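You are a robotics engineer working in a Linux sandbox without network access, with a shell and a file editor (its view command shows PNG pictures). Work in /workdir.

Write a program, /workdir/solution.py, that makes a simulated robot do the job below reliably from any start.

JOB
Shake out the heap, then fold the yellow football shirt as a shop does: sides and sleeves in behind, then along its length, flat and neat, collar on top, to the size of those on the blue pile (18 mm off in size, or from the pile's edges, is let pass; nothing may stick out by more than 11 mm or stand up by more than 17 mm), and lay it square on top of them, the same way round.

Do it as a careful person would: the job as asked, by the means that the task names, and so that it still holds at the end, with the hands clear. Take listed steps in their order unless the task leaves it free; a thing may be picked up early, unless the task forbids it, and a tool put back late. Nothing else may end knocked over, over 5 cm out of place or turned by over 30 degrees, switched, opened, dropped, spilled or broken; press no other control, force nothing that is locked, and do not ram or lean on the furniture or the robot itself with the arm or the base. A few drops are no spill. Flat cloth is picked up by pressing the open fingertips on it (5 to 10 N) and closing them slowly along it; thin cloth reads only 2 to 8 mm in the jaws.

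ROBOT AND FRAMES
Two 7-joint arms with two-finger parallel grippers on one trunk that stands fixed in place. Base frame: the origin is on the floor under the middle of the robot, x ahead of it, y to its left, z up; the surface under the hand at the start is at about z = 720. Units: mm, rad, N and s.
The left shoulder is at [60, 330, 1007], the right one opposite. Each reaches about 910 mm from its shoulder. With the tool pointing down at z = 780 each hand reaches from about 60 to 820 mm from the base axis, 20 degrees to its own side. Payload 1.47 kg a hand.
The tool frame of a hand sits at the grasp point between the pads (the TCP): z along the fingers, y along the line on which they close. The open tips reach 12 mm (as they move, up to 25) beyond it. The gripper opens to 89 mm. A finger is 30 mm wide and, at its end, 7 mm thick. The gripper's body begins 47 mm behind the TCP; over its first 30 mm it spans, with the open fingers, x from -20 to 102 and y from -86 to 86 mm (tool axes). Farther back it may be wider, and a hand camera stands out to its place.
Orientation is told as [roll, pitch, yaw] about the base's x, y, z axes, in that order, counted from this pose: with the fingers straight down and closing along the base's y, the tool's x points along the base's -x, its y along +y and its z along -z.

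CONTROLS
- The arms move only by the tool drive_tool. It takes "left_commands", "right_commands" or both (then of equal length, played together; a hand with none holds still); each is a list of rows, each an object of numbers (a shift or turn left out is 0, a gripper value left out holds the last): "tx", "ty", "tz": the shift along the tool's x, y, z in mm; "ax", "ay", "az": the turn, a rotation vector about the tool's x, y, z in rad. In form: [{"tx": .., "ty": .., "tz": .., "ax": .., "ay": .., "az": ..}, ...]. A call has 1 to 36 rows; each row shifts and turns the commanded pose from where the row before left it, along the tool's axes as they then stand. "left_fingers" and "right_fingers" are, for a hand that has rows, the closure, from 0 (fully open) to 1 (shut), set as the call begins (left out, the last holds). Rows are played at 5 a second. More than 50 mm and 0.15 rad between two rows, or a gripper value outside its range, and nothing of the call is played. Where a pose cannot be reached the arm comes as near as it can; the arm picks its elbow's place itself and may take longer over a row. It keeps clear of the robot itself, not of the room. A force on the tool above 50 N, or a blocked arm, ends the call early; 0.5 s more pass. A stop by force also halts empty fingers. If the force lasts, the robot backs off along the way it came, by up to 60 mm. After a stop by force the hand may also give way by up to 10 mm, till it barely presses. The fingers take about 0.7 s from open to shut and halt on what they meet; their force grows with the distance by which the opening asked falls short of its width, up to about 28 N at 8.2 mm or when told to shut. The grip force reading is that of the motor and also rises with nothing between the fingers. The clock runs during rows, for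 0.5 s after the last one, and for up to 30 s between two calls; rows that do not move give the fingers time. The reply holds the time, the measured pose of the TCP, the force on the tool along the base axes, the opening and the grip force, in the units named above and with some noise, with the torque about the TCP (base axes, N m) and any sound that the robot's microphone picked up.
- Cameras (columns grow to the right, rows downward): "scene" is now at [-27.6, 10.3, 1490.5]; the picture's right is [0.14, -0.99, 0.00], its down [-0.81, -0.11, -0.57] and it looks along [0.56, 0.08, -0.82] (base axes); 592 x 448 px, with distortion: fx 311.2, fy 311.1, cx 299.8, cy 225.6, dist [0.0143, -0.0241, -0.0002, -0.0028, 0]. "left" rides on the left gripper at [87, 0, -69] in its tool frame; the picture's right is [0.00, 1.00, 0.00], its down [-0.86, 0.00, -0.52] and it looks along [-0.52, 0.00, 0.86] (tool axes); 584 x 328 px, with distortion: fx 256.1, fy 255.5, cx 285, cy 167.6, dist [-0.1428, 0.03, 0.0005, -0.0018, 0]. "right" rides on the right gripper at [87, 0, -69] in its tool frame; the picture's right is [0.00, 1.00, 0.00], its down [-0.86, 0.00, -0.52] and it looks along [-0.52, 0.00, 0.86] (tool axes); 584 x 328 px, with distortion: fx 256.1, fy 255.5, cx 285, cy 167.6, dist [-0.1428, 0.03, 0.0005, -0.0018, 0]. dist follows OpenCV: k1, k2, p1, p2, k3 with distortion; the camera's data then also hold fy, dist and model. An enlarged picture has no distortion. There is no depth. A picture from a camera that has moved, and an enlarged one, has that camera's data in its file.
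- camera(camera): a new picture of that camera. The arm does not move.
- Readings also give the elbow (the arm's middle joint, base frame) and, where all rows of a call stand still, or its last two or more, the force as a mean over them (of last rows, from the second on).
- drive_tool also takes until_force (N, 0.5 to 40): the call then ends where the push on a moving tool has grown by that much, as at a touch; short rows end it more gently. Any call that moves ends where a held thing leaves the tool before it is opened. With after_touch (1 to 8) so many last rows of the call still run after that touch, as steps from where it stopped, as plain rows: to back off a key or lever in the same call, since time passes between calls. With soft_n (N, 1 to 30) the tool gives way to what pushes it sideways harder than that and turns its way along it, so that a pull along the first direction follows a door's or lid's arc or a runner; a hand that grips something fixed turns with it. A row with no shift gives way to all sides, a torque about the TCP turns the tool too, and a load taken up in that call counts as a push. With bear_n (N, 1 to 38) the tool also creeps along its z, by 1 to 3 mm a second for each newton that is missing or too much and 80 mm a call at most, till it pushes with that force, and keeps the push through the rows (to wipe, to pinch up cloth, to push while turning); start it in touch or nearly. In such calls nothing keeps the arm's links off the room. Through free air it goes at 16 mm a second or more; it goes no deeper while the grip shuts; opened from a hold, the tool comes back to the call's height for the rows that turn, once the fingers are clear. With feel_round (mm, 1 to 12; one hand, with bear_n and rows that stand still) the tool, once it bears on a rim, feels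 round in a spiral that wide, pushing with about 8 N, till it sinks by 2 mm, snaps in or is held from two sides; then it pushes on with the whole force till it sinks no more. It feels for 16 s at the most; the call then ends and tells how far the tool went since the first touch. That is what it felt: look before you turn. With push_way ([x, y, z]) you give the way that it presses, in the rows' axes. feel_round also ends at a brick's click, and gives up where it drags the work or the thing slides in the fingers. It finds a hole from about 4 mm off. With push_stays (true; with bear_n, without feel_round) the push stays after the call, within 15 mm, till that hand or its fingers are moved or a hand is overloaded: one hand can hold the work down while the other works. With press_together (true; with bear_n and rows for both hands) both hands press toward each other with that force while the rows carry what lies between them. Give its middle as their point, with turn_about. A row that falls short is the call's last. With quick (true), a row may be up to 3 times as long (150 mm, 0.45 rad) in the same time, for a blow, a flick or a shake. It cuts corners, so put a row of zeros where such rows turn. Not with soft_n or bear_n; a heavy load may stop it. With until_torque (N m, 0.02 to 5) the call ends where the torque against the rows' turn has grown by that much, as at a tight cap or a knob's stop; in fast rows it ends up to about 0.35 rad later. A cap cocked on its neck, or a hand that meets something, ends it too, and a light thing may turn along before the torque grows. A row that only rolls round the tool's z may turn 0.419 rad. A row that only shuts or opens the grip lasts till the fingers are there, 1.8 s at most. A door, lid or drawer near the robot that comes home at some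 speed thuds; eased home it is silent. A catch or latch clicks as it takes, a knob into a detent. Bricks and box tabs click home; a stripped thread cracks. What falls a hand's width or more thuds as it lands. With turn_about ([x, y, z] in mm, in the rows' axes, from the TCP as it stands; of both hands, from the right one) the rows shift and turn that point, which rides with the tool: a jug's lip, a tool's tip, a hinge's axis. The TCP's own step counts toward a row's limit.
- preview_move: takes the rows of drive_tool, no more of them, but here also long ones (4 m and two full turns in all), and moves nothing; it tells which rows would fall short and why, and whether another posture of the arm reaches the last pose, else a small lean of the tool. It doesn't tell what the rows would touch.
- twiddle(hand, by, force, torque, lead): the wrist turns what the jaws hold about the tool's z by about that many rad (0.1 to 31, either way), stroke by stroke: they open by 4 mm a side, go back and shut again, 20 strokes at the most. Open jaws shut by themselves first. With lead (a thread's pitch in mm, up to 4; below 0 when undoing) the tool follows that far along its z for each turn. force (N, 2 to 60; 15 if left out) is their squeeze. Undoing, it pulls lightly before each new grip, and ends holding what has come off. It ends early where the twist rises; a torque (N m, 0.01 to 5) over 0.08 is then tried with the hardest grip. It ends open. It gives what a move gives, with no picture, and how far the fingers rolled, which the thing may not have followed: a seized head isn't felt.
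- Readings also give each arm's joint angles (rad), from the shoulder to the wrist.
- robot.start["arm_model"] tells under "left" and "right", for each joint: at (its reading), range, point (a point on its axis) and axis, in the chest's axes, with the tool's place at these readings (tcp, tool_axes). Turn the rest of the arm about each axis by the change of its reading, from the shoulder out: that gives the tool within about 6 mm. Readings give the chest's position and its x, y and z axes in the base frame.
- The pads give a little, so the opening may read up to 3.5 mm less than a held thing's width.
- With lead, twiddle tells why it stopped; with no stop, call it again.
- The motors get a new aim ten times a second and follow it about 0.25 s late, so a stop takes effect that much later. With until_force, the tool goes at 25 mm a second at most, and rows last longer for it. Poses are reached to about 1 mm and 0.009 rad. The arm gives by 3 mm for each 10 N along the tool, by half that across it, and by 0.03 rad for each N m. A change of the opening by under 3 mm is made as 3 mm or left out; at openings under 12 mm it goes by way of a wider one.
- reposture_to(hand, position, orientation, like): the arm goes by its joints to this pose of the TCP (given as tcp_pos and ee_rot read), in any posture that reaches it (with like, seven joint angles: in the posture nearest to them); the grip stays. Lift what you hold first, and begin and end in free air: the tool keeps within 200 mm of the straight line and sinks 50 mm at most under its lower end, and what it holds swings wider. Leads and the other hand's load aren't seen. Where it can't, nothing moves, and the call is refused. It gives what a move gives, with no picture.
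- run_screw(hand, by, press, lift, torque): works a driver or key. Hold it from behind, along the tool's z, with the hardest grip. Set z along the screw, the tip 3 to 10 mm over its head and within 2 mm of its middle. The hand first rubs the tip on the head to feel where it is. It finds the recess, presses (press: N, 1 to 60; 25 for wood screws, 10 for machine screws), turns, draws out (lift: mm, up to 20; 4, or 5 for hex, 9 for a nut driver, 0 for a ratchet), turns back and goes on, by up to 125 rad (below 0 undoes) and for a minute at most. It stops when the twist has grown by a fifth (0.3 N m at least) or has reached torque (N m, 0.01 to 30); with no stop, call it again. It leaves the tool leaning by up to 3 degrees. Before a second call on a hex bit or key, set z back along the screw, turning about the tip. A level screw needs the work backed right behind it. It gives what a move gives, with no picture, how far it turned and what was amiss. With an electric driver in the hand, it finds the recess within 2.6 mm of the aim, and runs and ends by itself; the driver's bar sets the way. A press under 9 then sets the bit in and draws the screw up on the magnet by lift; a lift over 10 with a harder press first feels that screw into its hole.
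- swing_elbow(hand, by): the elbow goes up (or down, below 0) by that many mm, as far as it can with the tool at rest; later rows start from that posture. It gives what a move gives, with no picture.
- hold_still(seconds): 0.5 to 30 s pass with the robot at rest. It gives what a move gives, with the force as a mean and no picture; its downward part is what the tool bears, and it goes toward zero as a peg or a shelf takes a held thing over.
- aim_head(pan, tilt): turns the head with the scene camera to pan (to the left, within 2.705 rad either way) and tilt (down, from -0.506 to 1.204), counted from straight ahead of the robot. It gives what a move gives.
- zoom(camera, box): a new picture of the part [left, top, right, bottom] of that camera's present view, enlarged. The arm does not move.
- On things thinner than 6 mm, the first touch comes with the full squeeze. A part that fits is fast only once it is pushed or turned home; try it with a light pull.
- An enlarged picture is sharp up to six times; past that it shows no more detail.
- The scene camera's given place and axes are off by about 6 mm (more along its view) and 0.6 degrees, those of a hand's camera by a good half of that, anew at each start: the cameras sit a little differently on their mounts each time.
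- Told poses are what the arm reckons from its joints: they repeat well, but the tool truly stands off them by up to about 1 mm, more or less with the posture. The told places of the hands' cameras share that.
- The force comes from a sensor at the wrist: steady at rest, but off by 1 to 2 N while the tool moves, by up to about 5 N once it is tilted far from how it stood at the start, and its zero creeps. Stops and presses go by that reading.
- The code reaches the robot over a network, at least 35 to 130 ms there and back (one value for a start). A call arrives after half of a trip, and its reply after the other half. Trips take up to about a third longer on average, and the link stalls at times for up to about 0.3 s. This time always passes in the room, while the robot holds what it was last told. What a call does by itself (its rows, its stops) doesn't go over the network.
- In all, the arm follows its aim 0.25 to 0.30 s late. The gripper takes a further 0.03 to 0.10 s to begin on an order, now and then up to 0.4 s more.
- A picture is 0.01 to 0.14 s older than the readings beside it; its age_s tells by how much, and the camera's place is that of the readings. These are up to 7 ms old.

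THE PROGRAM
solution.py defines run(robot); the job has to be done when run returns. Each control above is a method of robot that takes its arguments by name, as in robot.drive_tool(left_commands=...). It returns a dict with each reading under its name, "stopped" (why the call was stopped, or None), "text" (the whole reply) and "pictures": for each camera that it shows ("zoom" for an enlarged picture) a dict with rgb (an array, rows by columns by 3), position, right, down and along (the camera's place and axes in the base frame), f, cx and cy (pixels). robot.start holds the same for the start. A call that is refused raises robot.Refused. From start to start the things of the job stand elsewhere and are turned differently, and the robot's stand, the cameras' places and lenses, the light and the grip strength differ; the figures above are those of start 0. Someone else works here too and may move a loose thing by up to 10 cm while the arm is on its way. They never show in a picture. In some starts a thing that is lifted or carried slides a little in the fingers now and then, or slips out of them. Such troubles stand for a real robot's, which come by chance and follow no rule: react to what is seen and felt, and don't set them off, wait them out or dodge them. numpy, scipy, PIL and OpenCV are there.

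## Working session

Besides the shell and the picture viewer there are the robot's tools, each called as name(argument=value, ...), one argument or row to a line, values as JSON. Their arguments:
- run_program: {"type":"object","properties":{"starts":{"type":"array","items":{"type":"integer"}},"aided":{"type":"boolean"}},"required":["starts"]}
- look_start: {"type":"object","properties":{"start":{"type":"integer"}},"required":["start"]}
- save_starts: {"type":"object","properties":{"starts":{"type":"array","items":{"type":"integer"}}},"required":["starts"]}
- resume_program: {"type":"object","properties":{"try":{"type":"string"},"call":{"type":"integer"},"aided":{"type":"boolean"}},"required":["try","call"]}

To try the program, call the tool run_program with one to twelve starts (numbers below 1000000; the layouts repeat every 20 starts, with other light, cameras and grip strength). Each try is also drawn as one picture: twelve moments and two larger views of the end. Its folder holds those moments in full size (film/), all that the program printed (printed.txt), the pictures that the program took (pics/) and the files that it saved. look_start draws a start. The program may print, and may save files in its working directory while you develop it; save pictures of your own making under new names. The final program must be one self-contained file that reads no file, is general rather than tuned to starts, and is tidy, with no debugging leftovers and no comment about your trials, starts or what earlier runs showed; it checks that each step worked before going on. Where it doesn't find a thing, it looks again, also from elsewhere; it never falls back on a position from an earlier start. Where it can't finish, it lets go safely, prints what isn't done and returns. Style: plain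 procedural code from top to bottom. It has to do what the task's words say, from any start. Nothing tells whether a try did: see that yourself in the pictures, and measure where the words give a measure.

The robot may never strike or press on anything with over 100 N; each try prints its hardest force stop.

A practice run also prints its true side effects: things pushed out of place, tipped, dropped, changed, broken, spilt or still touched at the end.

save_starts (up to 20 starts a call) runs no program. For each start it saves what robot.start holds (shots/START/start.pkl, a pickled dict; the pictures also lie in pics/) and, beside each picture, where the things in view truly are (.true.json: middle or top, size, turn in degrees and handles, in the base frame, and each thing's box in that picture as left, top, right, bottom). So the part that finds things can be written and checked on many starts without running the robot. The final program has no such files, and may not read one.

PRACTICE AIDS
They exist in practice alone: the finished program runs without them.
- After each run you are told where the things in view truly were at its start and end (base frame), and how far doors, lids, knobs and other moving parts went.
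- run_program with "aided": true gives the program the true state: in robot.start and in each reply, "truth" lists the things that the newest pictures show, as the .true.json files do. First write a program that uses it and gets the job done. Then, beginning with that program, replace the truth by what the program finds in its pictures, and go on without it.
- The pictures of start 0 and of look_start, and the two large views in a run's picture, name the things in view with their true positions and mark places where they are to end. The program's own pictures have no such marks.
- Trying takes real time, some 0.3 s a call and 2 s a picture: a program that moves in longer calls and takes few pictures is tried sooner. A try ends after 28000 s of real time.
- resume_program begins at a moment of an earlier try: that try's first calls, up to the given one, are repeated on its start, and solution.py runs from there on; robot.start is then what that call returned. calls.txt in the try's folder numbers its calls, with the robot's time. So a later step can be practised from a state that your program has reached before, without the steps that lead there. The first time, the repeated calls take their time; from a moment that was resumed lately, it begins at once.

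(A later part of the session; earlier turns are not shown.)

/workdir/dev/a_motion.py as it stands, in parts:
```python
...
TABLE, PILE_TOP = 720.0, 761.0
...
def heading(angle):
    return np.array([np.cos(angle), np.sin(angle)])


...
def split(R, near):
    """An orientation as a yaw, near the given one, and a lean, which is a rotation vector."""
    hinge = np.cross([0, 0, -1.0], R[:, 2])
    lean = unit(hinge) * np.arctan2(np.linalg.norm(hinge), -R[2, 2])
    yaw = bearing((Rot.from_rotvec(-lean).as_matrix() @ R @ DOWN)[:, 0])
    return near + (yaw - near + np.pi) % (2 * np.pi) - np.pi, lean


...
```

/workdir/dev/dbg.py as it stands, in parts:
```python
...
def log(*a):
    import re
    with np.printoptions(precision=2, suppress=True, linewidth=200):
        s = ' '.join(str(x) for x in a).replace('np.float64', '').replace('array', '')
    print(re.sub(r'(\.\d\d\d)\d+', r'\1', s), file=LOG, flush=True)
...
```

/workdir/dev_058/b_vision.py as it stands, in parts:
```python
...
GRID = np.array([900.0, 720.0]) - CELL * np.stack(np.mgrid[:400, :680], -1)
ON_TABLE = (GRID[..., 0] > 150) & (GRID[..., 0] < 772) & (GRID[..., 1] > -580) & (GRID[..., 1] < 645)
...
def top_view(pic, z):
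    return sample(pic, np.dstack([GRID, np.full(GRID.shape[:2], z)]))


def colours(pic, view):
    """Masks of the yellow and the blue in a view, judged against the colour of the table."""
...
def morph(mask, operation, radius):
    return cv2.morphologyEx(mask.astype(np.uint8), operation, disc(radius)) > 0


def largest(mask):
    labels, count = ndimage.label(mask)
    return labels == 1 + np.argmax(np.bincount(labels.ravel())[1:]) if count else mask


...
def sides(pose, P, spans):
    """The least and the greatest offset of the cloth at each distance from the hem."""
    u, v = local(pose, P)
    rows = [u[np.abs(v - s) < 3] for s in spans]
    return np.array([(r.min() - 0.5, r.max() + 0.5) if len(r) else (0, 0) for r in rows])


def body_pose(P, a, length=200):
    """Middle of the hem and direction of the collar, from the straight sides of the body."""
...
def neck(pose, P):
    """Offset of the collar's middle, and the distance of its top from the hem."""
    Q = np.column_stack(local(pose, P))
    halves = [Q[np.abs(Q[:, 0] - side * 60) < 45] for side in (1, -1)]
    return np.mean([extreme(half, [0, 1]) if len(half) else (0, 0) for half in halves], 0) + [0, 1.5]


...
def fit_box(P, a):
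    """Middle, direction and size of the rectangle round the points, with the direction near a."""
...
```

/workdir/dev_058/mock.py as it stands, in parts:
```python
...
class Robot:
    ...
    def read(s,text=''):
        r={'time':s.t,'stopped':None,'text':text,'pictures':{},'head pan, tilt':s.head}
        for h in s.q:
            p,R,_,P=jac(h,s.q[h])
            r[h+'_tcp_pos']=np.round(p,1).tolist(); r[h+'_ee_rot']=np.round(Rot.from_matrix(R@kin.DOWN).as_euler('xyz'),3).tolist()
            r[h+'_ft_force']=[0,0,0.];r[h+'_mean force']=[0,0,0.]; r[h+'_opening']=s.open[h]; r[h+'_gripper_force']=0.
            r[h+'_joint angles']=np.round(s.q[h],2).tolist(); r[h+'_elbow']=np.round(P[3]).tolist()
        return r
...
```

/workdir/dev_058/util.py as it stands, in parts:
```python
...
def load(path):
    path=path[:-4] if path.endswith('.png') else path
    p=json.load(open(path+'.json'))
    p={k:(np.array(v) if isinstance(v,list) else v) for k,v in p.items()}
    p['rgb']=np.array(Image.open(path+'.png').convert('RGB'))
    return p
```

View /tmp/s.png

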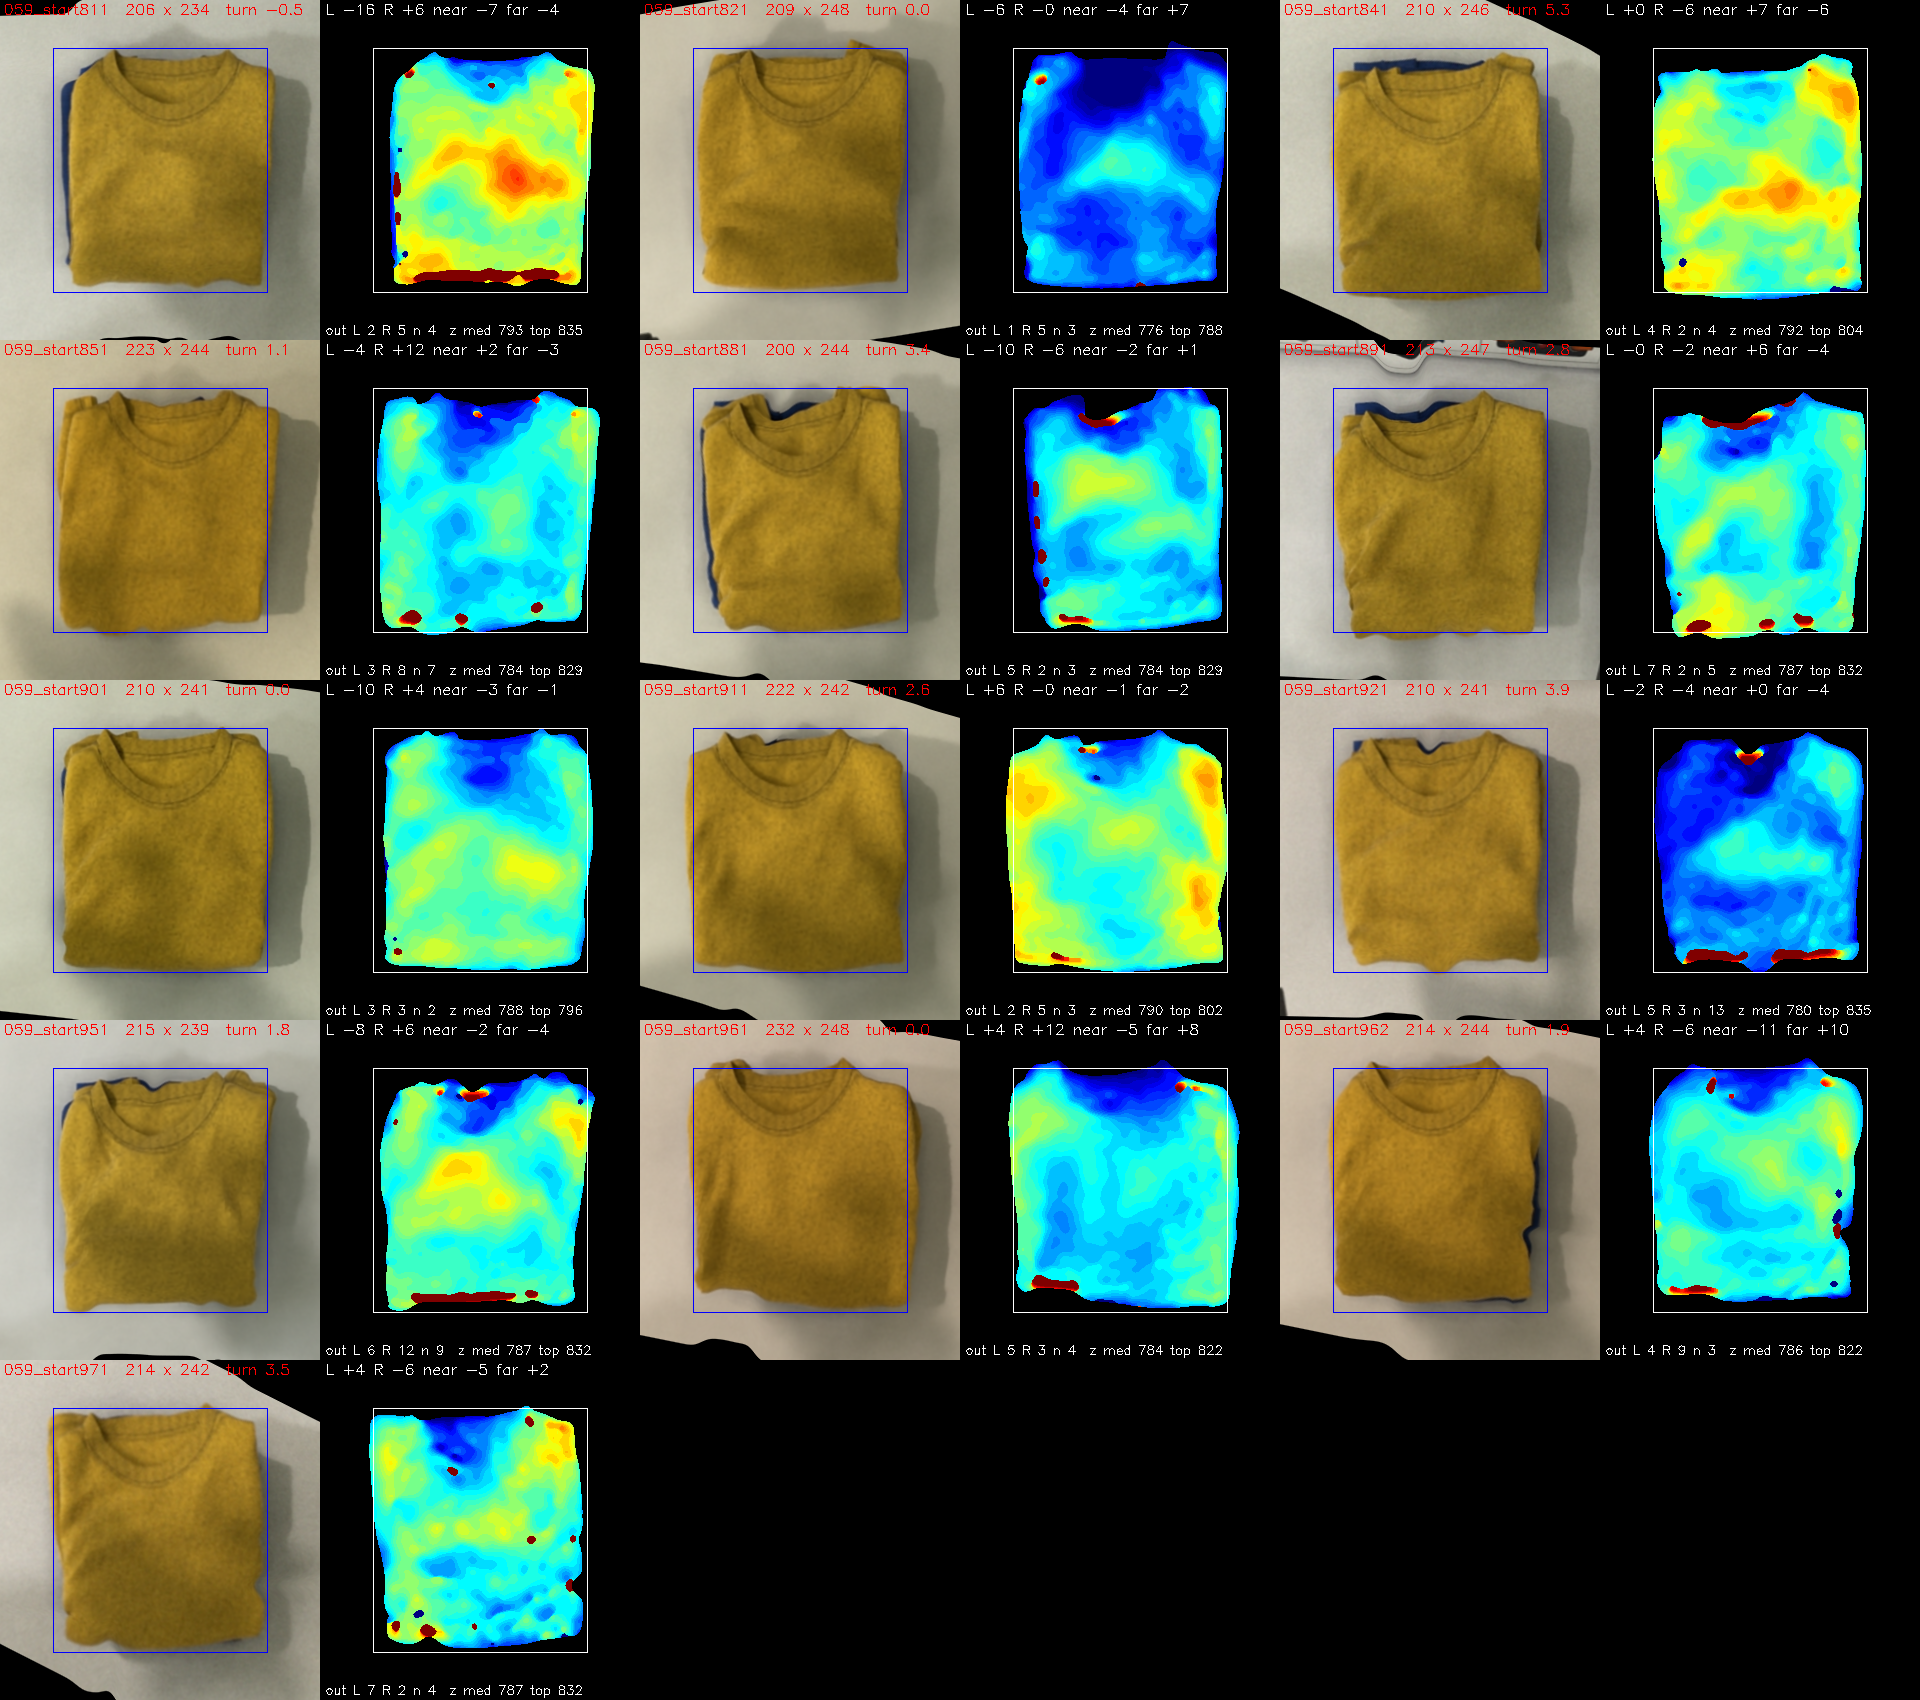

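```bash
cd /workdir/runs; for d in 059_*; do echo $d; grep -E '^(calibrate|pile)' $d/log.txt; done; ls 059_start81 059_start81/film 059_start81/pics | head -120 | tr '\n' ' '
```

```text
059_start81
calibrate left [ 3.76 -0.02] 7195 7209
pile (([ 511., -225.]), ([1., 0.])) [(211.0), (235.0)]
pile (([ 509.94, -223.28]), ([ 1.  , -0.03])) [(211.807), (235.631)]
calibrate right [ 3.82 -3.94] 11369 11326
pile (([ 506.15, -219.45]), ([ 1.  , -0.03])) [(211.696), (235.298)]
059_start82
calibrate left [1.17 0.56] 7437 7448
pile (([ 459.54, -222.76]), ([ 0.99, -0.16])) [(207.156), (225.897)]
pile (([ 456.2 , -220.33]), ([ 0.99, -0.15])) [(204.523), (227.367)]
calibrate right [-1.1  -2.77] 10548 10531
pile (([ 457.17, -216.95]), ([ 0.99, -0.16])) [(204.397), (226.860)]
059_start84
calibrate left [2.15 4.3 ] 7246 7254
pile (([ 464.01, -209.85]), ([0.91, 0.42])) [(215.398), (233.935)]
pile (([ 463.31, -207.69]), ([0.91, 0.42])) [(212.102), (234.189)]
calibrate right [2.95 2.07] 11284 11286
pile (([ 460.55, -210.02]), ([0.91, 0.42])) [(212.107), (234.014)]
059_start85
calibrate left [-1.44  3.27] 7442 7462
pile (([ 529.12, -373.51]), ([1.  , 0.05])) [(205.755), (230.937)]
pile (([ 530., -373.]), ([1., 0.])) [(207.0), (229.0)]
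calibrate right [0.64 2.88] 10931 10897
pile (([ 530., -377.]), ([1., 0.])) [(207.0), (229.0)]
059_start88
calibrate left [1.02 4.5 ] 7303 7257
pile (([ 547.89, -234.48]), ([0.99, 0.16])) [(210.319), (231.235)]
pile (([ 549.57, -232.47]), ([0.99, 0.17])) [(208.262), (230.452)]
calibrate right [2.07 0.84] 10880 10907
pile (([ 547.71, -233.31]), ([0.99, 0.17])) [(208.036), (230.452)]
059_start89
calibrate left [-1.04  3.5 ] 7281 7282
pile (([ 597.24, -390.42]), ([1.  , 0.05])) [(207.401), (234.550)]
pile (([ 600.7 , -392.39]), ([1.  , 0.05])) [(208.372), (231.636)]
calibrate right [0.48 3.13] 11066 11053
pile (([ 600.63, -395.24]), ([1.  , 0.05])) [(208.966), (231.636)]
059_start90
calibrate left [1.83 3.6 ] 7551 7541
pile (([ 483.99, -307.1 ]), ([0.99, 0.12])) [(210.520), (232.746)]
calibrate right [1.1 3.5] 11224 11206
pile (([ 482.05, -310.44]), ([0.99, 0.11])) [(211.261), (233.347)]
059_start91
calibrate left [-3.51 -3.97] 7345 7336
pile (([ 474.13, -208.46]), ([0.96, 0.27])) [(212.866), (230.745)]
pile (([ 472.76, -206.12]), ([0.96, 0.27])) [(210.404), (232.137)]
calibrate right [ 2.34 -0.05] 11087 11089
pile (([ 470.28, -206.52]), ([0.96, 0.28])) [(209.341), (232.293)]
059_start92
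calibrate left [ 1.12 -0.15] 7415 7426
pile (([ 562., -225.]), ([1., 0.])) [(207.0), (229.0)]
pile (([ 564.26, -222.59]), ([1.  , 0.02])) [(204.616), (226.996)]
calibrate right [-0.19 -3.5 ] 10680 10644
pile (([ 564.23, -218.7 ]), ([1.  , 0.02])) [(204.725), (227.113)]
059_start95
calibrate left [-1.01  5.22] 7207 7239
pile (([ 447., -216.]), ([1., 0.])) [(209.0), (231.0)]
pile (([ 445., -214.]), ([1., 0.])) [(209.0), (231.0)]
calibrate right [0.42 1.67] 11067 11073
pile (([ 445., -216.]), ([1., 0.])) [(209.0), (231.0)]
059_start96
calibrate left [1.42 1.02] 7337 7340
pile (([ 473.85, -239.39]), ([0.98, 0.19])) [(209.920), (229.770)]
pile (([ 471.75, -236.94]), ([0.98, 0.19])) [(208.933), (230.230)]
calibrate right [-2.04 -1.26] 10917 10924
pile (([ 473.69, -236.46]), ([0.98, 0.2 ])) [(208.098), (230.848)]
pile (([ 475.78, -237.99]), ([0.98, 0.19])) [(210.302), (230.152)]
pile (([ 474.23, -236.15]), ([0.98, 0.2 ])) [(208.490), (231.240)]
059_start97
calibrate left [-0.74  2.56] 7437 7440
pile (([ 438.49, -213.08]), ([0.9 , 0.43])) [(212.909), (231.106)]
pile (([ 437.2, -211.4]), ([0.89, 0.45])) [(208.507), (232.656)]
calibrate right [1.31 4.94] 11034 11041
pile (([ 435.6, -216.2]), ([0.89, 0.45])) [(208.507), (232.656)]
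059_start81: calls.txt end1.pkl film film.png k01.npz k02.npz k03.npz k04.npz k05.npz k06.npz k07.npz k08.npz k09.npz k10.npz k11.npz k12.npz k13.npz k14.npz k15.npz log.txt m01.png m02.png m03.png m04.png m05.png m06.png m07.png m08.png m09.png m10.png m11.png m12.png m13.png m14.png m15.png pics printed.txt solution.py v01.png v02.png v03.png v04.png v05.png v06.png v07.png v08.png v09.png v10.png v11.png v12.png v13.png v14.png v15.png  059_start81/film: 00_0s.png 01_27s.png 02_49s.png 03_71s.png 04_96s.png 05_123s.png 06_145s.png 07_183s.png 08_231s.png 09_288s.png 10_358s.png 11_440s.png  059_start81/pics: 000_left.json 000_left.png 000_right.json 000_right.png 000_scene.json 000_scene.png 005_left.json 005_left.png 008_left.json 008_left.png 012_left.json 012_left.png 016_left.json 016_left.png 035_left.json 035_left.png 053_left.json 053_left.png 079_left.json 079_left.png 108_zoom.json 108_zoom.png 134_left.json 134_left.png 159_zoom.json 159_zoom.png 172_zoom.json 172_zoom.png 184_zoom.json 184_zoom.png 199_zoom.json 199_zoom.png 203_zoom.json 203_zoom.png 218_zoom.json 218_zoom.png 234_zoom.json 234_zoom.png 249_right.json 249_right.png 253_right.json 253_right.png 256_right.json 256_right.png 259_right.json 259_right.png 262_right.json 262_right.png 266_zoom.json 266_zoom.png 
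```

```bash
cd /workdir/dev; cat > prof.py <<'E'
import sys, glob, pickle, re
exec(open('/workdir/dev/a_motion.py').read()); exec(open('/workdir/dev/b_vision.py').read())
np.set_printoptions(precision=0, suppress=True, linewidth=200)
A=[];B=[]
for d in sorted(glob.glob('/workdir/runs/'+sys.argv[1]+'*')):
    L=open(d+'/log.txt').read().split('\n')
    ks=[]; k=0
    for l in L:
        if l.startswith('look'): k=int(l.split()[1])
        if l.startswith('strip'): ks_=k
        if l.startswith('packet'): ks.append((ks_,k))
    for f,(k0,k1) in zip(sorted(glob.glob(d+'/end*.pkl')),ks):
        pile,_,_,pics=pickle.load(open(f,'rb'))
        pic=pics[-1]
        y,b=colours(pic,top_view(pic,PILE_TOP+14)); m=largest(morph(y&ON_TABLE,cv2.MORPH_OPEN,2))
        s=sides(pile,GRID[m],range(-100,101,25))
        P=GRID[np.load(d+'/k%02d.npz'%k0)['mask']]; pose=body_pose(P,heading(np.pi/2),410); t=sides(pose,P,[20,70,120,170,220,270,320,370,420])
        P=GRID[np.load(d+'/k%02d.npz'%k1)['mask']]; pose2,*sz=fit_box(P,heading(np.pi/2)); q=sides(pose2,P,range(-100,101,25))
        print(d[-2:],'strip',np.ptp(t,axis=1),'neck',neck(pose,GRID[np.load(d+'/k%02d.npz'%k0)['mask']]),'\n    packet',np.ptp(q,axis=1),'mid',q.mean(1),'\n    pile  ',np.ptp(s,axis=1),'mid',s.mean(1))
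        A.append(np.r_[np.ptp(t,axis=1),np.ptp(q,axis=1),np.ptp(s,axis=1)]); B.append(s.T)
A=np.array(A); print(A.mean(0).reshape(3,-1)); print(A.std(0).reshape(3,-1)); print(np.mean(B,0), np.std(B,0))
E
python3 prof.py 059; cd ../runs; grep -h '^shut' 059_start8[145]/log.txt | cut -c1-200 | head -40
```

```text
81 strip [183. 187. 187. 183. 181. 187. 187. 189. 183.] neck [ -4. 464.] 
    packet [191. 189. 191. 191. 191. 193. 191. 187. 179.] mid [ 1.  0.  1.  1.  1.  0. -1. -1. -1.] 
    pile   [195. 195. 199. 201. 205. 205. 207. 207. 199.] mid [ 6.  8.  7.  9. 11. 12. 12. 14. 15.]
82 strip [193. 199. 203. 201. 201. 199. 199. 199. 199.] neck [ -4. 474.] 
    packet [201. 199. 197. 199. 199. 201. 201. 187. 185.] mid [ 1.  0.  2.  1.  2.  1. -1.  1. -2.] 
    pile   [191. 188. 193. 196. 202. 204. 204. 204. 199.] mid [-1.  1. -2. -1.  0.  1.  3.  4.  5.]
84 strip [183. 189. 195. 199. 199. 201. 203. 203. 199.] neck [ -9. 472.] 
    packet [199. 199. 201. 201. 201. 199. 197. 177. 175.] mid [-1. -1.  0.  0.  0. -1. -2.  0. -1.] 
    pile   [201. 204. 205. 210. 215. 214. 214. 209. 193.] mid [ 2.  0. -0. -1. -3. -4. -4. -2. -3.]
85 strip [181. 189. 193. 193. 201. 205. 205. 203. 193.] neck [-10. 474.] 
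    packet [199. 201. 203. 203. 199. 197. 195. 189. 173.] mid [ 1.  0.  1.  1. -1. -2. -3. -6.  0.] 
    pile   [203. 205. 209. 211. 211. 217. 221. 219. 215.] mid [ 0.  1.  3.  4.  6.  7.  7. 10. 12.]
88 strip [175. 181. 181. 181. 179. 181. 183. 185. 189.] neck [ -4. 468.] 
    packet [179. 181. 183. 187. 187. 189. 193. 181. 171.] mid [-3. -2. -2. -1. -0. -1. -0. -1. -4.] 
    pile   [183. 182. 186. 190. 194. 198. 200. 196. 186.] mid [10.  9.  5.  6.  6.  4.  3.  3.  6.]
89 strip [185. 185. 187. 185. 185. 185. 189. 197. 199.] neck [ -4. 468.] 
    packet [184. 186. 192. 196. 202. 202. 198. 188. 176.] mid [-5. -3. -2. -1.  0.  0. -2. -4.  2.] 
    pile   [183. 191. 195. 205. 212. 214. 216. 207. 175.] mid [ 2. -0.  1. -0. -0.  0. -2.  4. 15.]
90 strip [197. 195. 199. 199. 199. 201. 201. 205. 205.] neck [ -1. 479.] 
    packet [201. 203. 205. 207. 205. 207. 205. 197. 195.] mid [ 1.  1.  1.  0.  0.  0.  0. -1.  1.] 
    pile   [201. 201. 202. 207. 211. 211. 211. 207. 196.] mid [2. 4. 4. 7. 8. 8. 7. 8. 6.]
91 strip [193. 199. 203. 205. 209. 211. 213. 221. 215.] neck [  5. 478.] 
    packet [211. 209. 213. 217. 221. 219. 217. 197. 189.] mid [ 1.  0.  0.  0.  0.  1.  0. -2. -8.] 
    pile   [214. 214. 214. 222. 226. 228. 226. 221. 205.] mid [-2. -4. -5. -3. -3. -4. -5. -5. -8.]
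92 strip [187. 189. 191. 193. 193. 197. 199. 203. 207.] neck [ -0. 478.] 
    packet [193. 193. 197. 201. 203. 205. 207. 193. 175.] mid [-1. -1. -1. -1.  0. -1.  0.  1. -8.] 
    pile   [185. 189. 191. 195. 201. 205. 205. 201. 171.] mid [ 5.  2. -1. -0. -1. -0.  0.  1.  6.]
95 strip [183. 185. 185. 187. 187. 191. 195. 199. 195.] neck [ -4. 471.] 
    packet [191. 189. 195. 197. 199. 201. 201. 179. 177.] mid [ 2.  2.  2.  2.  2.  0. -1. -3. -5.] 
    pile   [191. 187. 189. 195. 203. 207. 211. 209. 191.] mid [-1. -1.  0.  1.  3.  3.  5. 10. 11.]
96 strip [193. 199. 203. 207. 211. 213. 207. 215. 209.] neck [ 10. 468.] 
    packet [215. 213. 213. 215. 213. 211. 207. 191. 159.] mid [ 0.  0. -0. -0. -0.  2.  5. -2.  6.] 
    pile   [213. 214. 220. 222. 227. 230. 234. 231. 216.] mid [ 4.  5.  7.  7.  5.  3.  4.  3. -0.]
96 strip [185. 189. 193. 193. 193. 193. 195. 199. 209.] neck [ -2. 475.] 
    packet [193. 195. 195. 199. 203. 209. 213. 189. 179.] mid [ 5.  6.  7.  7.  5.  1. -1. -0. -1.] 
    pile   [191. 194. 192. 196. 203. 205. 212. 210. 195.] mid [-8. -7. -8. -8. -7. -7. -5. -1.  2.]
97 strip [185. 191. 195. 193. 197. 197. 195. 193. 189.] neck [ -0. 480.] 
    packet [199. 199. 199. 199. 199. 197. 197. 185. 183.] mid [ 1. -1. -0. -0.  0. -0. -2.  0. -2.] 
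    pile   [202. 200. 200. 202. 208. 212. 214. 214. 210.] mid [-0.  3.  3.  1. -1. -3. -4. -7. -7.]
[[186. 191. 194. 194. 195. 197. 198. 201. 199.]
 [197. 197. 199. 201. 202. 202. 202. 188. 178.]
 [197. 197. 200. 204. 209. 211. 213. 210. 196.]]
[[ 6.  6.  7.  8. 10.  9.  8.  9.  9.]
 [ 9.  9.  8.  8.  8.  8.  7.  6.  8.]
 [10. 10. 10. 10.  9.  9.  9.  9. 13.]]
[[ -97.  -97.  -99. -100. -103. -104. -105. -102.  -93.]
 [ 100.  100.  101.  104.  106.  107.  108.  108.  103.]] [[ 7.  7.  6.  6.  7.  7.  8.  8. 12.]
 [ 6.  6.  7.  7.  6.  6.  6.  7.  8.]]
shut [3.1] [([543.24, -15.23, 723.3 ])] [([-0.,  0.,  0.])]
shut [2.8] [([412.32, 167.05, 721.  ])] [([-0.,  0.,  0.])]
shut [3.1, 4.5] [([451.73, 558.47, 720.8 ]), ([433.36,  53.93, 720.3 ])] [([0., 0., 0.]), ([0., 0., 0.])]
shut [3.1, 3.1] [([690.46, 500.38, 721.1 ]), ([376.65, 118.32, 720.51])] [([0., 0., 0.]), ([ 0.01, -0.02,  0.  ])]
shut [2.5, 2.5] [([209.64, 214.15, 725.59]), ([636.69,  -1.46, 720.3 ])] [([0.32, 0.06, 0.  ]), ([-0.,  0.,  0.])]
shut [5.9, 4.8] [([673.41, 499.13, 720.8 ]), ([357.85, 135.91, 720.23])] [([0., 0., 0.]), ([ 0.02, -0.03,  0.  ])]
shut [0.0, 3.9] [([596.54, 259.4 , 720.38]), ([391.18, 256.83, 720.31])] [([-0.08, -0.  ,  0.  ]), ([-0.08, -0.04,  0.  ])]
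shut [0.0, 3.9] [([592.52, 257.42, 720.38]), ([389.15, 256.26, 720.69])] [([-0.08, -0.  ,  0.  ]), ([-0.08, -0.04,  0.  ])]
shut [3.1, 3.6] [([595.57, 267.07, 720.49]), ([388.52, 263.25, 720.3 ])] [([-0.08, -0.  ,  0.  ]), ([-0.08, -0.04,  0.  ])]
shut [3.1, 2.5] [([729.33, 307.85, 720.9 ]), ([655.13, -27.67, 720.3 ])] [([-0.,  0.,  0.]), ([0., 0., 0.])]
shut [3.1, 5.6] [([237.49, 307.01, 725.25]), ([334.98, -29.57, 720.3 ])] [([-0.19,  0.28,  0.  ]), ([0., 0., 0.])]
shut [2.5, 3.6] [([561.29, -25.95, 723.8 ]), ([424.64, -26.55, 722.62])] [([0.1 , 0.13, 0.  ]), ([ 0.1 , -0.12,  0.  ])]
shut [10.1, 8.4] [([566.16, 226.2 , 726.6 ]), ([429.16, 228.51, 726.66])] [([0.1 , 0.12, 0.  ]), ([ 0.1 , -0.14,  0.  ])]
shut [7.8] [([553.44,  10.87, 723.6 ])] [([-0.,  0.,  0.])]
shut [4.3] [([523.69, 224.27, 725.3 ])] [([0., 0., 0.])]
shut [4.7, 5.6] [([433.67, 591.14, 721.  ]), ([509.48, 148.88, 720.2 ])] [([0., 0., 0.]), ([0., 0., 0.])]
shut [3.1] [([510.73, 198.52, 720.7 ])] [([-0.,  0.,  0.])]
shut [4.7, 7.1] [([452.95, 557.08, 720.5 ]), ([408.27, 104.27, 721.1 ])] [([0., 0., 0.]), ([0., 0., 0.])]
shut [7.1, 4.3] [([683.82, 482.95, 720.9 ]), ([382.85, 117.96, 720.91])] [([0., 0., 0.]), ([ 0.01, -0.02,  0.  ])]
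shut [6.5, 3.7] [([238.69, 208.26, 724.99]), ([638.32, -28.85, 720.9 ])] [([0.21, 0.05, 0.  ]), ([-0.,  0.,  0.])]
shut [4.7, 4.0] [([682.69, 510.71, 720.  ]), ([374.3 , 135.81, 720.73])] [([0., 0., 0.]), ([ 0.02, -0.03,  0.  ])]
shut [0.3, 4.0] [([591.33, 258.75, 720.28]), ([388.48, 255.4 , 720.6 ])] [([-0.08, -0.  ,  0.  ]), ([-0.08, -0.04,  0.  ])]
shut [0.3, 2.5] [([588.38, 257.05, 720.68]), ([382.89, 254.78, 720.49])] [([-0.08, -0.  ,  0.  ]), ([-0.08, -0.04,  0.  ])]
shut [3.7, 6.5] [([589.73, 265.58, 720.69]), ([382.6 , 264.33, 720.6 ])] [([-0.08, -0.  ,  0.  ]), ([-0.08, -0.04,  0.  ])]
shut [2.5, 2.5] [([739.68, 311.05, 721.1 ]), ([653.68, -26.35, 720.6 ])] [([-0.,  0.,  0.]), ([0., 0., 0.])]
shut [3.1, 2.8] [([238.03, 316.01, 724.91]), ([340.88, -22.05, 720.6 ])] [([-0.18,  0.29,  0.  ]), ([0., 0., 0.])]
shut [4.0, 4.7] [([561.67, -33.6 , 723.13]), ([425.87, -25.56, 723.65])] [([0.1 , 0.12, 0.  ]), ([ 0.1 , -0.13,  0.  ])]
shut [10.8, 8.1] [([574.55, 227.57, 726.63]), ([436.29, 229.49, 727.06])] [([0.1 , 0.12, 0.  ]), ([ 0.1 , -0.12,  0.  ])]
shut [5.6] [([556.67,   9.66, 723.  ])] [([0., 0., 0.])]
shut [2.8] [([399.63, 117.77, 721.8 ])] [([-0.,  0.,  0.])]
shut [2.8, 2.8] [([446.89, 568.28, 721.  ]), ([408.85, 115.11, 721.6 ])] [([0., 0., 0.]), ([0., 0., 0.])]
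shut [4.3] [([528.34, 180.93, 721.  ])] [([-0.,  0.,  0.])]
shut [4.7, 4.3] [([435.95, 568.04, 721.4 ]), ([406.43,  93.44, 720.5 ])] [([-0.,  0.,  0.]), ([0., 0., 0.])]
shut [5.9, 3.1] [([680.45, 497.82, 720.9 ]), ([374.91, 135.18, 720.83])] [([0., 0., 0.]), ([ 0.03, -0.03,  0.  ])]
shut [2.8, 2.5] [([224.91, 204.49, 724.57]), ([661.21,   8.86, 721.2 ])] [([0.26, 0.05, 0.  ]), ([-0.,  0.,  0.])]
shut [4.0, 3.7] [([680.38, 509.94, 719.9 ]), ([360.51, 123.16, 720.81])] [([0., 0., 0.]), ([ 0.01, -0.02,  0.  ])]
shut [0.0, 4.0] [([582.83, 266.7 , 720.48]), ([377.91, 268.16, 721.29])] [([-0.08, -0.  ,  0.  ]), ([-0.08, -0.04,  0.  ])]
shut [0.0, 4.0] [([582.39, 270.48, 720.49]), ([376.54, 266.17, 721.2 ])] [([-0.08, -0.  ,  0.  ]), ([-0.08, -0.04,  0.  ])]
shut [7.1, 3.1] [([580.05, 279.07, 720.59]), ([375.99, 275.38, 720.89])] [([-0.08, -0.  ,  0.  ]), ([-0.08, -0.04,  0.  ])]
shut [6.8, 2.5] [([732.36, 212.95, 721.1 ]), ([325.94, -31.88, 720.7 ])] [([0., 0., 0.]), ([0., 0., 0.])]
```

```bash
cd /workdir/dev; cat > near.py <<'E'
import sys, glob, pickle, re
exec(open('/workdir/dev/a_motion.py').read()); exec(open('/workdir/dev/b_vision.py').read())
np.set_printoptions(precision=0, suppress=True, linewidth=220)
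R=[]
V=[30,130,230,330,400]
for d in sorted(glob.glob('/workdir/runs/056*')+glob.glob('/workdir/runs/059*')):
    L=open(d+'/log.txt').read().split('\n'); k=0
    for l in L:
        if l.startswith('look'): k=int(l.split()[1])
        if l.startswith('fold 1'): kf=k; f1=[float(x) for x in re.findall(r'-?\d+\.?\d*',l)]
        if l.startswith('fold -1'): k0=k; f=[float(x) for x in re.findall(r'-?\d+\.?\d*',l)]
        if l.startswith('shut'): sh=[float(x) for x in re.findall(r'-?\d+\.?\d*',l)][:2]
        if l.startswith('strip'):
            PF,P0,P1=(GRID[np.load(d+'/k%02d.npz'%j)['mask']] for j in (kf,k0,k))
            pose=body_pose(P0,heading(np.pi/2))
            sf,s0,s1=(sides(pose,P,V) for P in (PF,P0,P1))
            tipu,tipv,edge,ah,asl=f[1:6]
            line=ah+(asl-ah)*(np.array(V)-20)/(tipv-20)
            print(d[-11:-8],d[-2:],'far',s0[:,1],'moved',s1[:,1]-s0[:,1],'near0',s0[:,0],'near1-line',s1[:,0]-line,'W',np.ptp(s1,axis=1),'tip',np.array([tipu,tipv]),'neck',np.array(f[6:8]),sh)
            R.append(np.r_[s0[:,1],s1[:,1]-s0[:,1],s0[:,0],s1[:,0]-line,np.ptp(s1,axis=1),line,tipu,tipv,f[6],f[7],sh, d[-9]=='9'])
R=np.array(R); np.save('/tmp/R.npy',R)
print(R.mean(0)[:30].reshape(6,5)); np.set_printoptions(precision=1); print(R.std(0)[:30].reshape(6,5))
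E
python3 near.py; cd ../runs; for d in 059_start9[156]; do grep -o 't=[0-9.]* r=[0-9]*' $d/log.txt | awk 'NR%60==0' | tr '\n' ' '; echo; done
```

```text
056 60 far [127. 132. 133. 131. 133.] moved [-6. -6. -6. -4. -6.] near0 [-130. -131. -135. -196. -178.] near1-line [-10.  -6.   3.  10.  12.] W [195. 205. 205. 207. 211.] tip [-226.  372.] neck [ 38. 478.] [3.2, 2.3]
056 61 far [137. 142. 144. 139. 137.] moved [-2. -2. -4. -2. -0.] near0 [-140. -141. -145. -230. -173.] near1-line [ 7. 12. 22. 29. 32.] W [183. 197. 201. 205. 211.] tip [-242.  346.] neck [ 21. 479.] [3.7, 4.1]
056 63 far [135. 132. 134. 134. 136.] moved [-6. -4. -4. -2.  0.] near0 [-132. -133. -133. -211. -151.] near1-line [-1.  5. 10. 16. 18.] W [189. 195. 203. 211. 221.] tip [-223.  349.] neck [ 29. 470.] [2.9, 4.0]
056 65 far [136. 140. 140. 140. 142.] moved [-6. -6. -6. -2. -2.] near0 [-139. -139. -141. -209. -151.] near1-line [ 1.  6. 13. 23. 25.] W [185. 195. 199. 203. 211.] tip [-226.  349.] neck [ 36. 475.] [3.2, 4.0]
056 66 far [134. 136. 135. 137. 138.] moved [-10. -10.  -8.  -6.  -6.] near0 [-137. -135. -137. -204. -153.] near1-line [ 3.  8. 14. 21. 25.] W [179. 187. 191. 199. 203.] tip [-223.  356.] neck [ 39. 475.] [2.8, 4.5]
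056 67 far [136. 141. 141. 142. 140.] moved [ -8. -10.  -8.  -8.  -6.] near0 [-137. -140. -142. -209. -189.] near1-line [ 1.  8. 16. 23. 31.] W [183. 189. 195. 199. 199.] tip [-236.  370.] neck [ 31. 477.] [2.7, 3.2]
056 69 far [133. 141. 142. 136. 134.] moved [-2.  0.  0. -0. -2.] near0 [-140. -142. -143. -207. -165.] near1-line [ 2.  8. 19. 28. 10.] W [187. 203. 205. 203. 225.] tip [-227.  360.] neck [ 26. 471.] [2.9, 2.9]
056 70 far [134. 137. 138. 137. 139.] moved [-8. -8. -6. -4. -4.] near0 [-137. -136. -137. -204. -170.] near1-line [-5.  2. 11. 22. 26.] W [189. 195. 199. 199. 203.] tip [-225.  366.] neck [ 37. 477.] [2.9, 3.2]
056 73 far [133. 136. 136. 133. 130.] moved [-10. -10.  -8.  -4.   0.] near0 [-136. -137. -137. -206. -165.] near1-line [-1. 10. 19. 28. 35.] W [183. 187. 191. 195. 197.] tip [-229.  360.] neck [ 31. 471.] [4.5, 3.3]
056 74 far [128. 134. 134. 119. 123.] moved [-6. -4. -4. -2. -2.] near0 [-128. -134. -139. -219. -163.] near1-line [-3.  1. 10. 18. 26.] W [190. 206. 210. 202. 208.] tip [-234.  354.] neck [ 23. 472.] [2.8, 3.6]
056 78 far [135. 140. 135. 130. 122.] moved [-2. -4. -4. -2.  0.] near0 [-138. -137. -140. -219. -161.] near1-line [-7.  0. 11. 21. 23.] W [197. 207. 205. 207. 209.] tip [-236.  346.] neck [ 27. 474.] [3.6, 2.8]
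056 79 far [137. 138. 137. 128. 129.] moved [-8. -6. -4. -4. -2.] near0 [-138. -139. -138. -201. -184.] near1-line [-18.  -6.   8.  19.  24.] W [203. 211. 215. 211. 221.] tip [-223.  367.] neck [  2. 462.] [4.0, 2.3]
059 81 far [136. 137. 138. 135. 135.] moved [-12.  -6.  -6.  -4.  -4.] near0 [-135. -138. -137. -198. -174.] near1-line [-2. 13. 28. 30. 36.] W [183. 185. 181. 187. 189.] tip [-222.  371.] neck [ 35. 470.] [3.1, 5.6]
059 82 far [136. 141. 140. 137. 138.] moved [-8. -6. -4. -2. -2.] near0 [-139. -140. -143. -206. -161.] near1-line [-10.  -1.  12.  23.  29.] W [195. 203. 201. 199. 201.] tip [-228.  363.] neck [ 34. 474.] [3.1, 2.4]
059 84 far [133. 139. 140. 142. 141.] moved [-8. -6. -4. -2. -2.] near0 [-132. -138. -143. -209. -170.] near1-line [ 2.  5. 14. 23. 30.] W [183. 197. 199. 203. 201.] tip [-228.  365.] neck [ 32. 472.] [3.1, 2.8]
059 85 far [136. 141. 152. 153. 148.] moved [-10.  -4.  -2.   0.   0.] near0 [-139. -142. -143. -192. -143.] near1-line [-3.  6. 17. 25. 33.] W [183. 193. 203. 205. 197.] tip [-216.  363.] neck [ 41. 468.] [4.0, 3.7]
059 88 far [132. 136. 135. 139. 140.] moved [-10.  -8.  -6.  -8.  -6.] near0 [-133. -137. -136. -198. -163.] near1-line [ 6. 14. 26. 31. 34.] W [175. 181. 179. 183. 189.] tip [-220.  364.] neck [ 41. 468.] [5.2, 2.8]
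059 89 far [130. 133. 134. 137. 141.] moved [-10.  -8.  -6.  -6.  -6.] near0 [-131. -134. -133. -198. -171.] near1-line [-3.  7. 20. 26. 23.] W [185. 187. 185. 189. 201.] tip [-223.  362.] neck [ 39. 466.] [3.1, 3.5]
059 90 far [132. 136. 136. 135. 138.] moved [-8. -6. -6. -2. -2.] near0 [-133. -133. -138. -206. -186.] near1-line [-13.  -0.   8.  17.  22.] W [197. 199. 199. 203. 207.] tip [-234.  372.] neck [ 34. 481.] [3.3, 2.2]
059 91 far [132. 135. 135. 133. 134.] moved [-4. -4. -2. -0.  0.] near0 [-133. -136. -136. -204. -165.] near1-line [-7. -2.  5. 10. 14.] W [195. 203. 209. 215. 219.] tip [-226.  360.] neck [ 27. 476.] [4.0, 2.4]
059 92 far [135. 137. 138. 138. 139.] moved [-8. -8. -6. -4. -2.] near0 [-133. -138. -137. -203. -168.] near1-line [-5.  5. 15. 21. 24.] W [189. 191. 193. 199. 205.] tip [-228.  357.] neck [ 37. 475.] [4.1, 5.6]
059 95 far [134. 134. 137. 139. 140.] moved [-12.  -8.  -4.  -2.  -2.] near0 [-125. -135. -134. -192. -173.] near1-line [-2.  9. 19. 26. 30.] W [183. 185. 189. 195. 197.] tip [-218.  373.] neck [ 38. 472.] [2.8, 4.1]
059 96 far [128. 128. 127. 125. 130.] moved [-8. -4. -2. -2. -2.] near0 [-127. -127. -128. -218. -129.] near1-line [-8. -4.  1. 11. 20.] W [193. 203. 211. 209. 213.] tip [-217.  328.] neck [ 30. 467.] [3.4, 2.7]
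059 96 far [138. 140. 139. 139. 139.] moved [-8. -8. -8. -8. -6.] near0 [-133. -139. -140. -204. -182.] near1-line [-2.  3. 13. 20. 13.] W [187. 193. 193. 195. 211.] tip [-230.  368.] neck [ 36. 475.] [3.0, 4.6]
059 97 far [132. 137. 137. 136. 133.] moved [-12.  -8.  -6.  -6.  -6.] near0 [-133. -136. -138. -203. -182.] near1-line [-7.  2. 12. 21. 26.] W [187. 195. 197. 195. 193.] tip [-231.  370.] neck [ 38. 479.] [3.1, 3.1]
[[ 134.  137.  137.  136.  136.]
 [  -8.   -6.   -5.   -3.   -3.]
 [-134. -137. -138. -206. -167.]
 [  -3.    4.   14.   22.   25.]
 [ 188.  196.  198.  201.  206.]
 [ -59.  -69.  -80.  -90.  -98.]]
[[ 2.8  3.4  4.5  6.3  5.8]
 [ 2.9  2.5  2.1  2.4  2.3]
 [ 4.1  3.4  3.9  8.7 13.7]
 [ 5.7  5.4  6.3  5.7  7.2]
 [ 6.4  7.8  8.9  7.5  9.5]
 [ 2.8  3.2  4.7  6.7  8.2]]
t=127.3 r=959 t=243.4 r=2099 t=356.6 r=2950 t=477.9 r=3766 t=611.9 r=4542 t=727.2 r=4966 t=849.7 r=5494 t=970.0 r=5938 
t=110.6 r=723 t=222.6 r=1875 t=353.1 r=2871 t=476.3 r=3803 t=593.9 r=4519 t=711.7 r=5149 t=832.8 r=5599 t=946.4 r=6084 
t=134.4 r=1078 t=261.2 r=2117 t=385.2 r=3115 t=502.7 r=3880 t=634.2 r=4787 t=762.3 r=5272 t=892.1 r=5758 
```

```bash
cd /workdir/dev; python3 - <<'E'
import numpy as np, itertools
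np.set_printoptions(precision=2, suppress=True, linewidth=200)
R=np.load('/tmp/R.npy')
far,moved,near0,nl,W,line=[R[:,5*i:5*i+5] for i in range(6)]
tipu,tipv,nu,nv,sl,sr,b=R[:,30:].T
y=W[:,1:].mean(1)
plan=far[:,1:].mean(1)-line[:,1:].mean(1)
X={'plan':plan,'tipu':tipu,'tipv':tipv,'nu':nu,'nv':nv,'sl':sl,'sr':sr,'b':b,'near230':near0[:,2],'near330':near0[:,3],'far230':far[:,2],'far400':far[:,4],'lineS':line[:,3],'tip-neck':tipu-nu,'tipdist':np.hypot(tipu-nu,tipv-nv),'nv-tipv':nv-tipv}
print('y',y.mean(),y.std(),'plan',plan.mean(),plan.std(), 'y-plan',(y-plan).std())
def loo(A,t):
    H=A@np.linalg.pinv(A); r=(t-H@t)/(1-np.diag(H)); return np.sqrt((r**2).mean())
t=y-plan
res=[]
for n in (1,2,3):
    for c in itertools.combinations(X,n):
        A=np.column_stack([np.ones(len(y))]+[X[k]-X[k].mean() for k in c]); res.append((loo(A,t),c,np.linalg.lstsq(A,t,rcond=None)[0]))
for n in (1,2,3):
    for r in sorted([r for r in res if len(r[1])==n],key=lambda r:r[0])[:5]: print(round(r[0],2),r[1],r[2])
print(np.column_stack([y,plan,t,nu,tipu,tipv,nv,b]).round(0))
E
```

```text
y 200.18835206486673 7.803104290702259 plan 220.70409760023847 3.657947770521609 y-plan 6.297102701994606
6.01 ('lineS',) [-20.52  -0.42]
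6.03 ('sr',) [-20.52  -3.19]
6.13 ('far400',) [-20.52  -0.45]
6.39 ('nu',) [-20.52  -0.26]
6.51 ('tip-neck',) [-20.52   0.24]
5.68 ('sr', 'nv-tipv') [-20.52  -3.32   0.23]
5.72 ('tipv', 'sr') [-20.52  -0.2   -3.29]
5.83 ('sr', 'lineS') [-20.52  -2.54  -0.32]
5.9 ('sr', 'far400') [-20.52  -2.63  -0.33]
5.97 ('tipdist', 'nv-tipv') [-20.52  -0.3    0.36]
5.46 ('sr', 'tip-neck', 'nv-tipv') [-20.52  -2.9    0.2    0.24]
5.46 ('sr', 'tipdist', 'nv-tipv') [-20.52  -2.89  -0.22   0.34]
5.47 ('sr', 'tip-neck', 'tipdist') [-20.52  -2.9    0.72   0.57]
5.6 ('tipu', 'nv', 'lineS') [-20.52   0.72   0.97  -0.78]
5.6 ('sr', 'near230', 'nv-tipv') [-20.52  -3.3    0.34   0.22]
[[ 207.  218.  -10.   38. -226.  372.  478.    0.]
 [ 204.  229.  -26.   21. -242.  346.  479.    0.]
 [ 208.  222.  -15.   29. -223.  349.  470.    0.]
 [ 202.  223.  -21.   36. -226.  349.  475.    0.]
 [ 195.  219.  -24.   39. -223.  356.  475.    0.]
 [ 196.  223.  -28.   31. -236.  370.  477.    0.]
 [ 209.  226.  -17.   26. -227.  360.  471.    0.]
 [ 199.  220.  -21.   37. -225.  366.  477.    0.]
 [ 193.  221.  -28.   31. -229.  360.  471.    0.]
 [ 207.  223.  -17.   23. -234.  354.  472.    0.]
 [ 207.  223.  -16.   27. -236.  346.  474.    0.]
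 [ 215.  230.  -15.    2. -223.  367.  462.    0.]
 [ 186.  217.  -32.   35. -222.  371.  470.    1.]
 [ 201.  220.  -19.   34. -228.  363.  474.    1.]
 [ 200.  222.  -22.   32. -228.  365.  472.    1.]
 [ 200.  221.  -22.   41. -216.  363.  468.    1.]
 [ 183.  216.  -33.   41. -220.  364.  468.    1.]
 [ 191.  216.  -25.   39. -223.  362.  466.    1.]
 [ 202.  218.  -16.   34. -234.  372.  481.    1.]
 [ 212.  220.   -8.   27. -226.  360.  476.    1.]
 [ 197.  218.  -21.   37. -228.  357.  475.    1.]
 [ 192.  217.  -25.   38. -218.  373.  472.    1.]
 [ 209.  219.  -10.   30. -217.  328.  467.    1.]
 [ 198.  218.  -20.   36. -230.  368.  475.    1.]
 [ 195.  217.  -22.   38. -231.  370.  479.    1.]]
```

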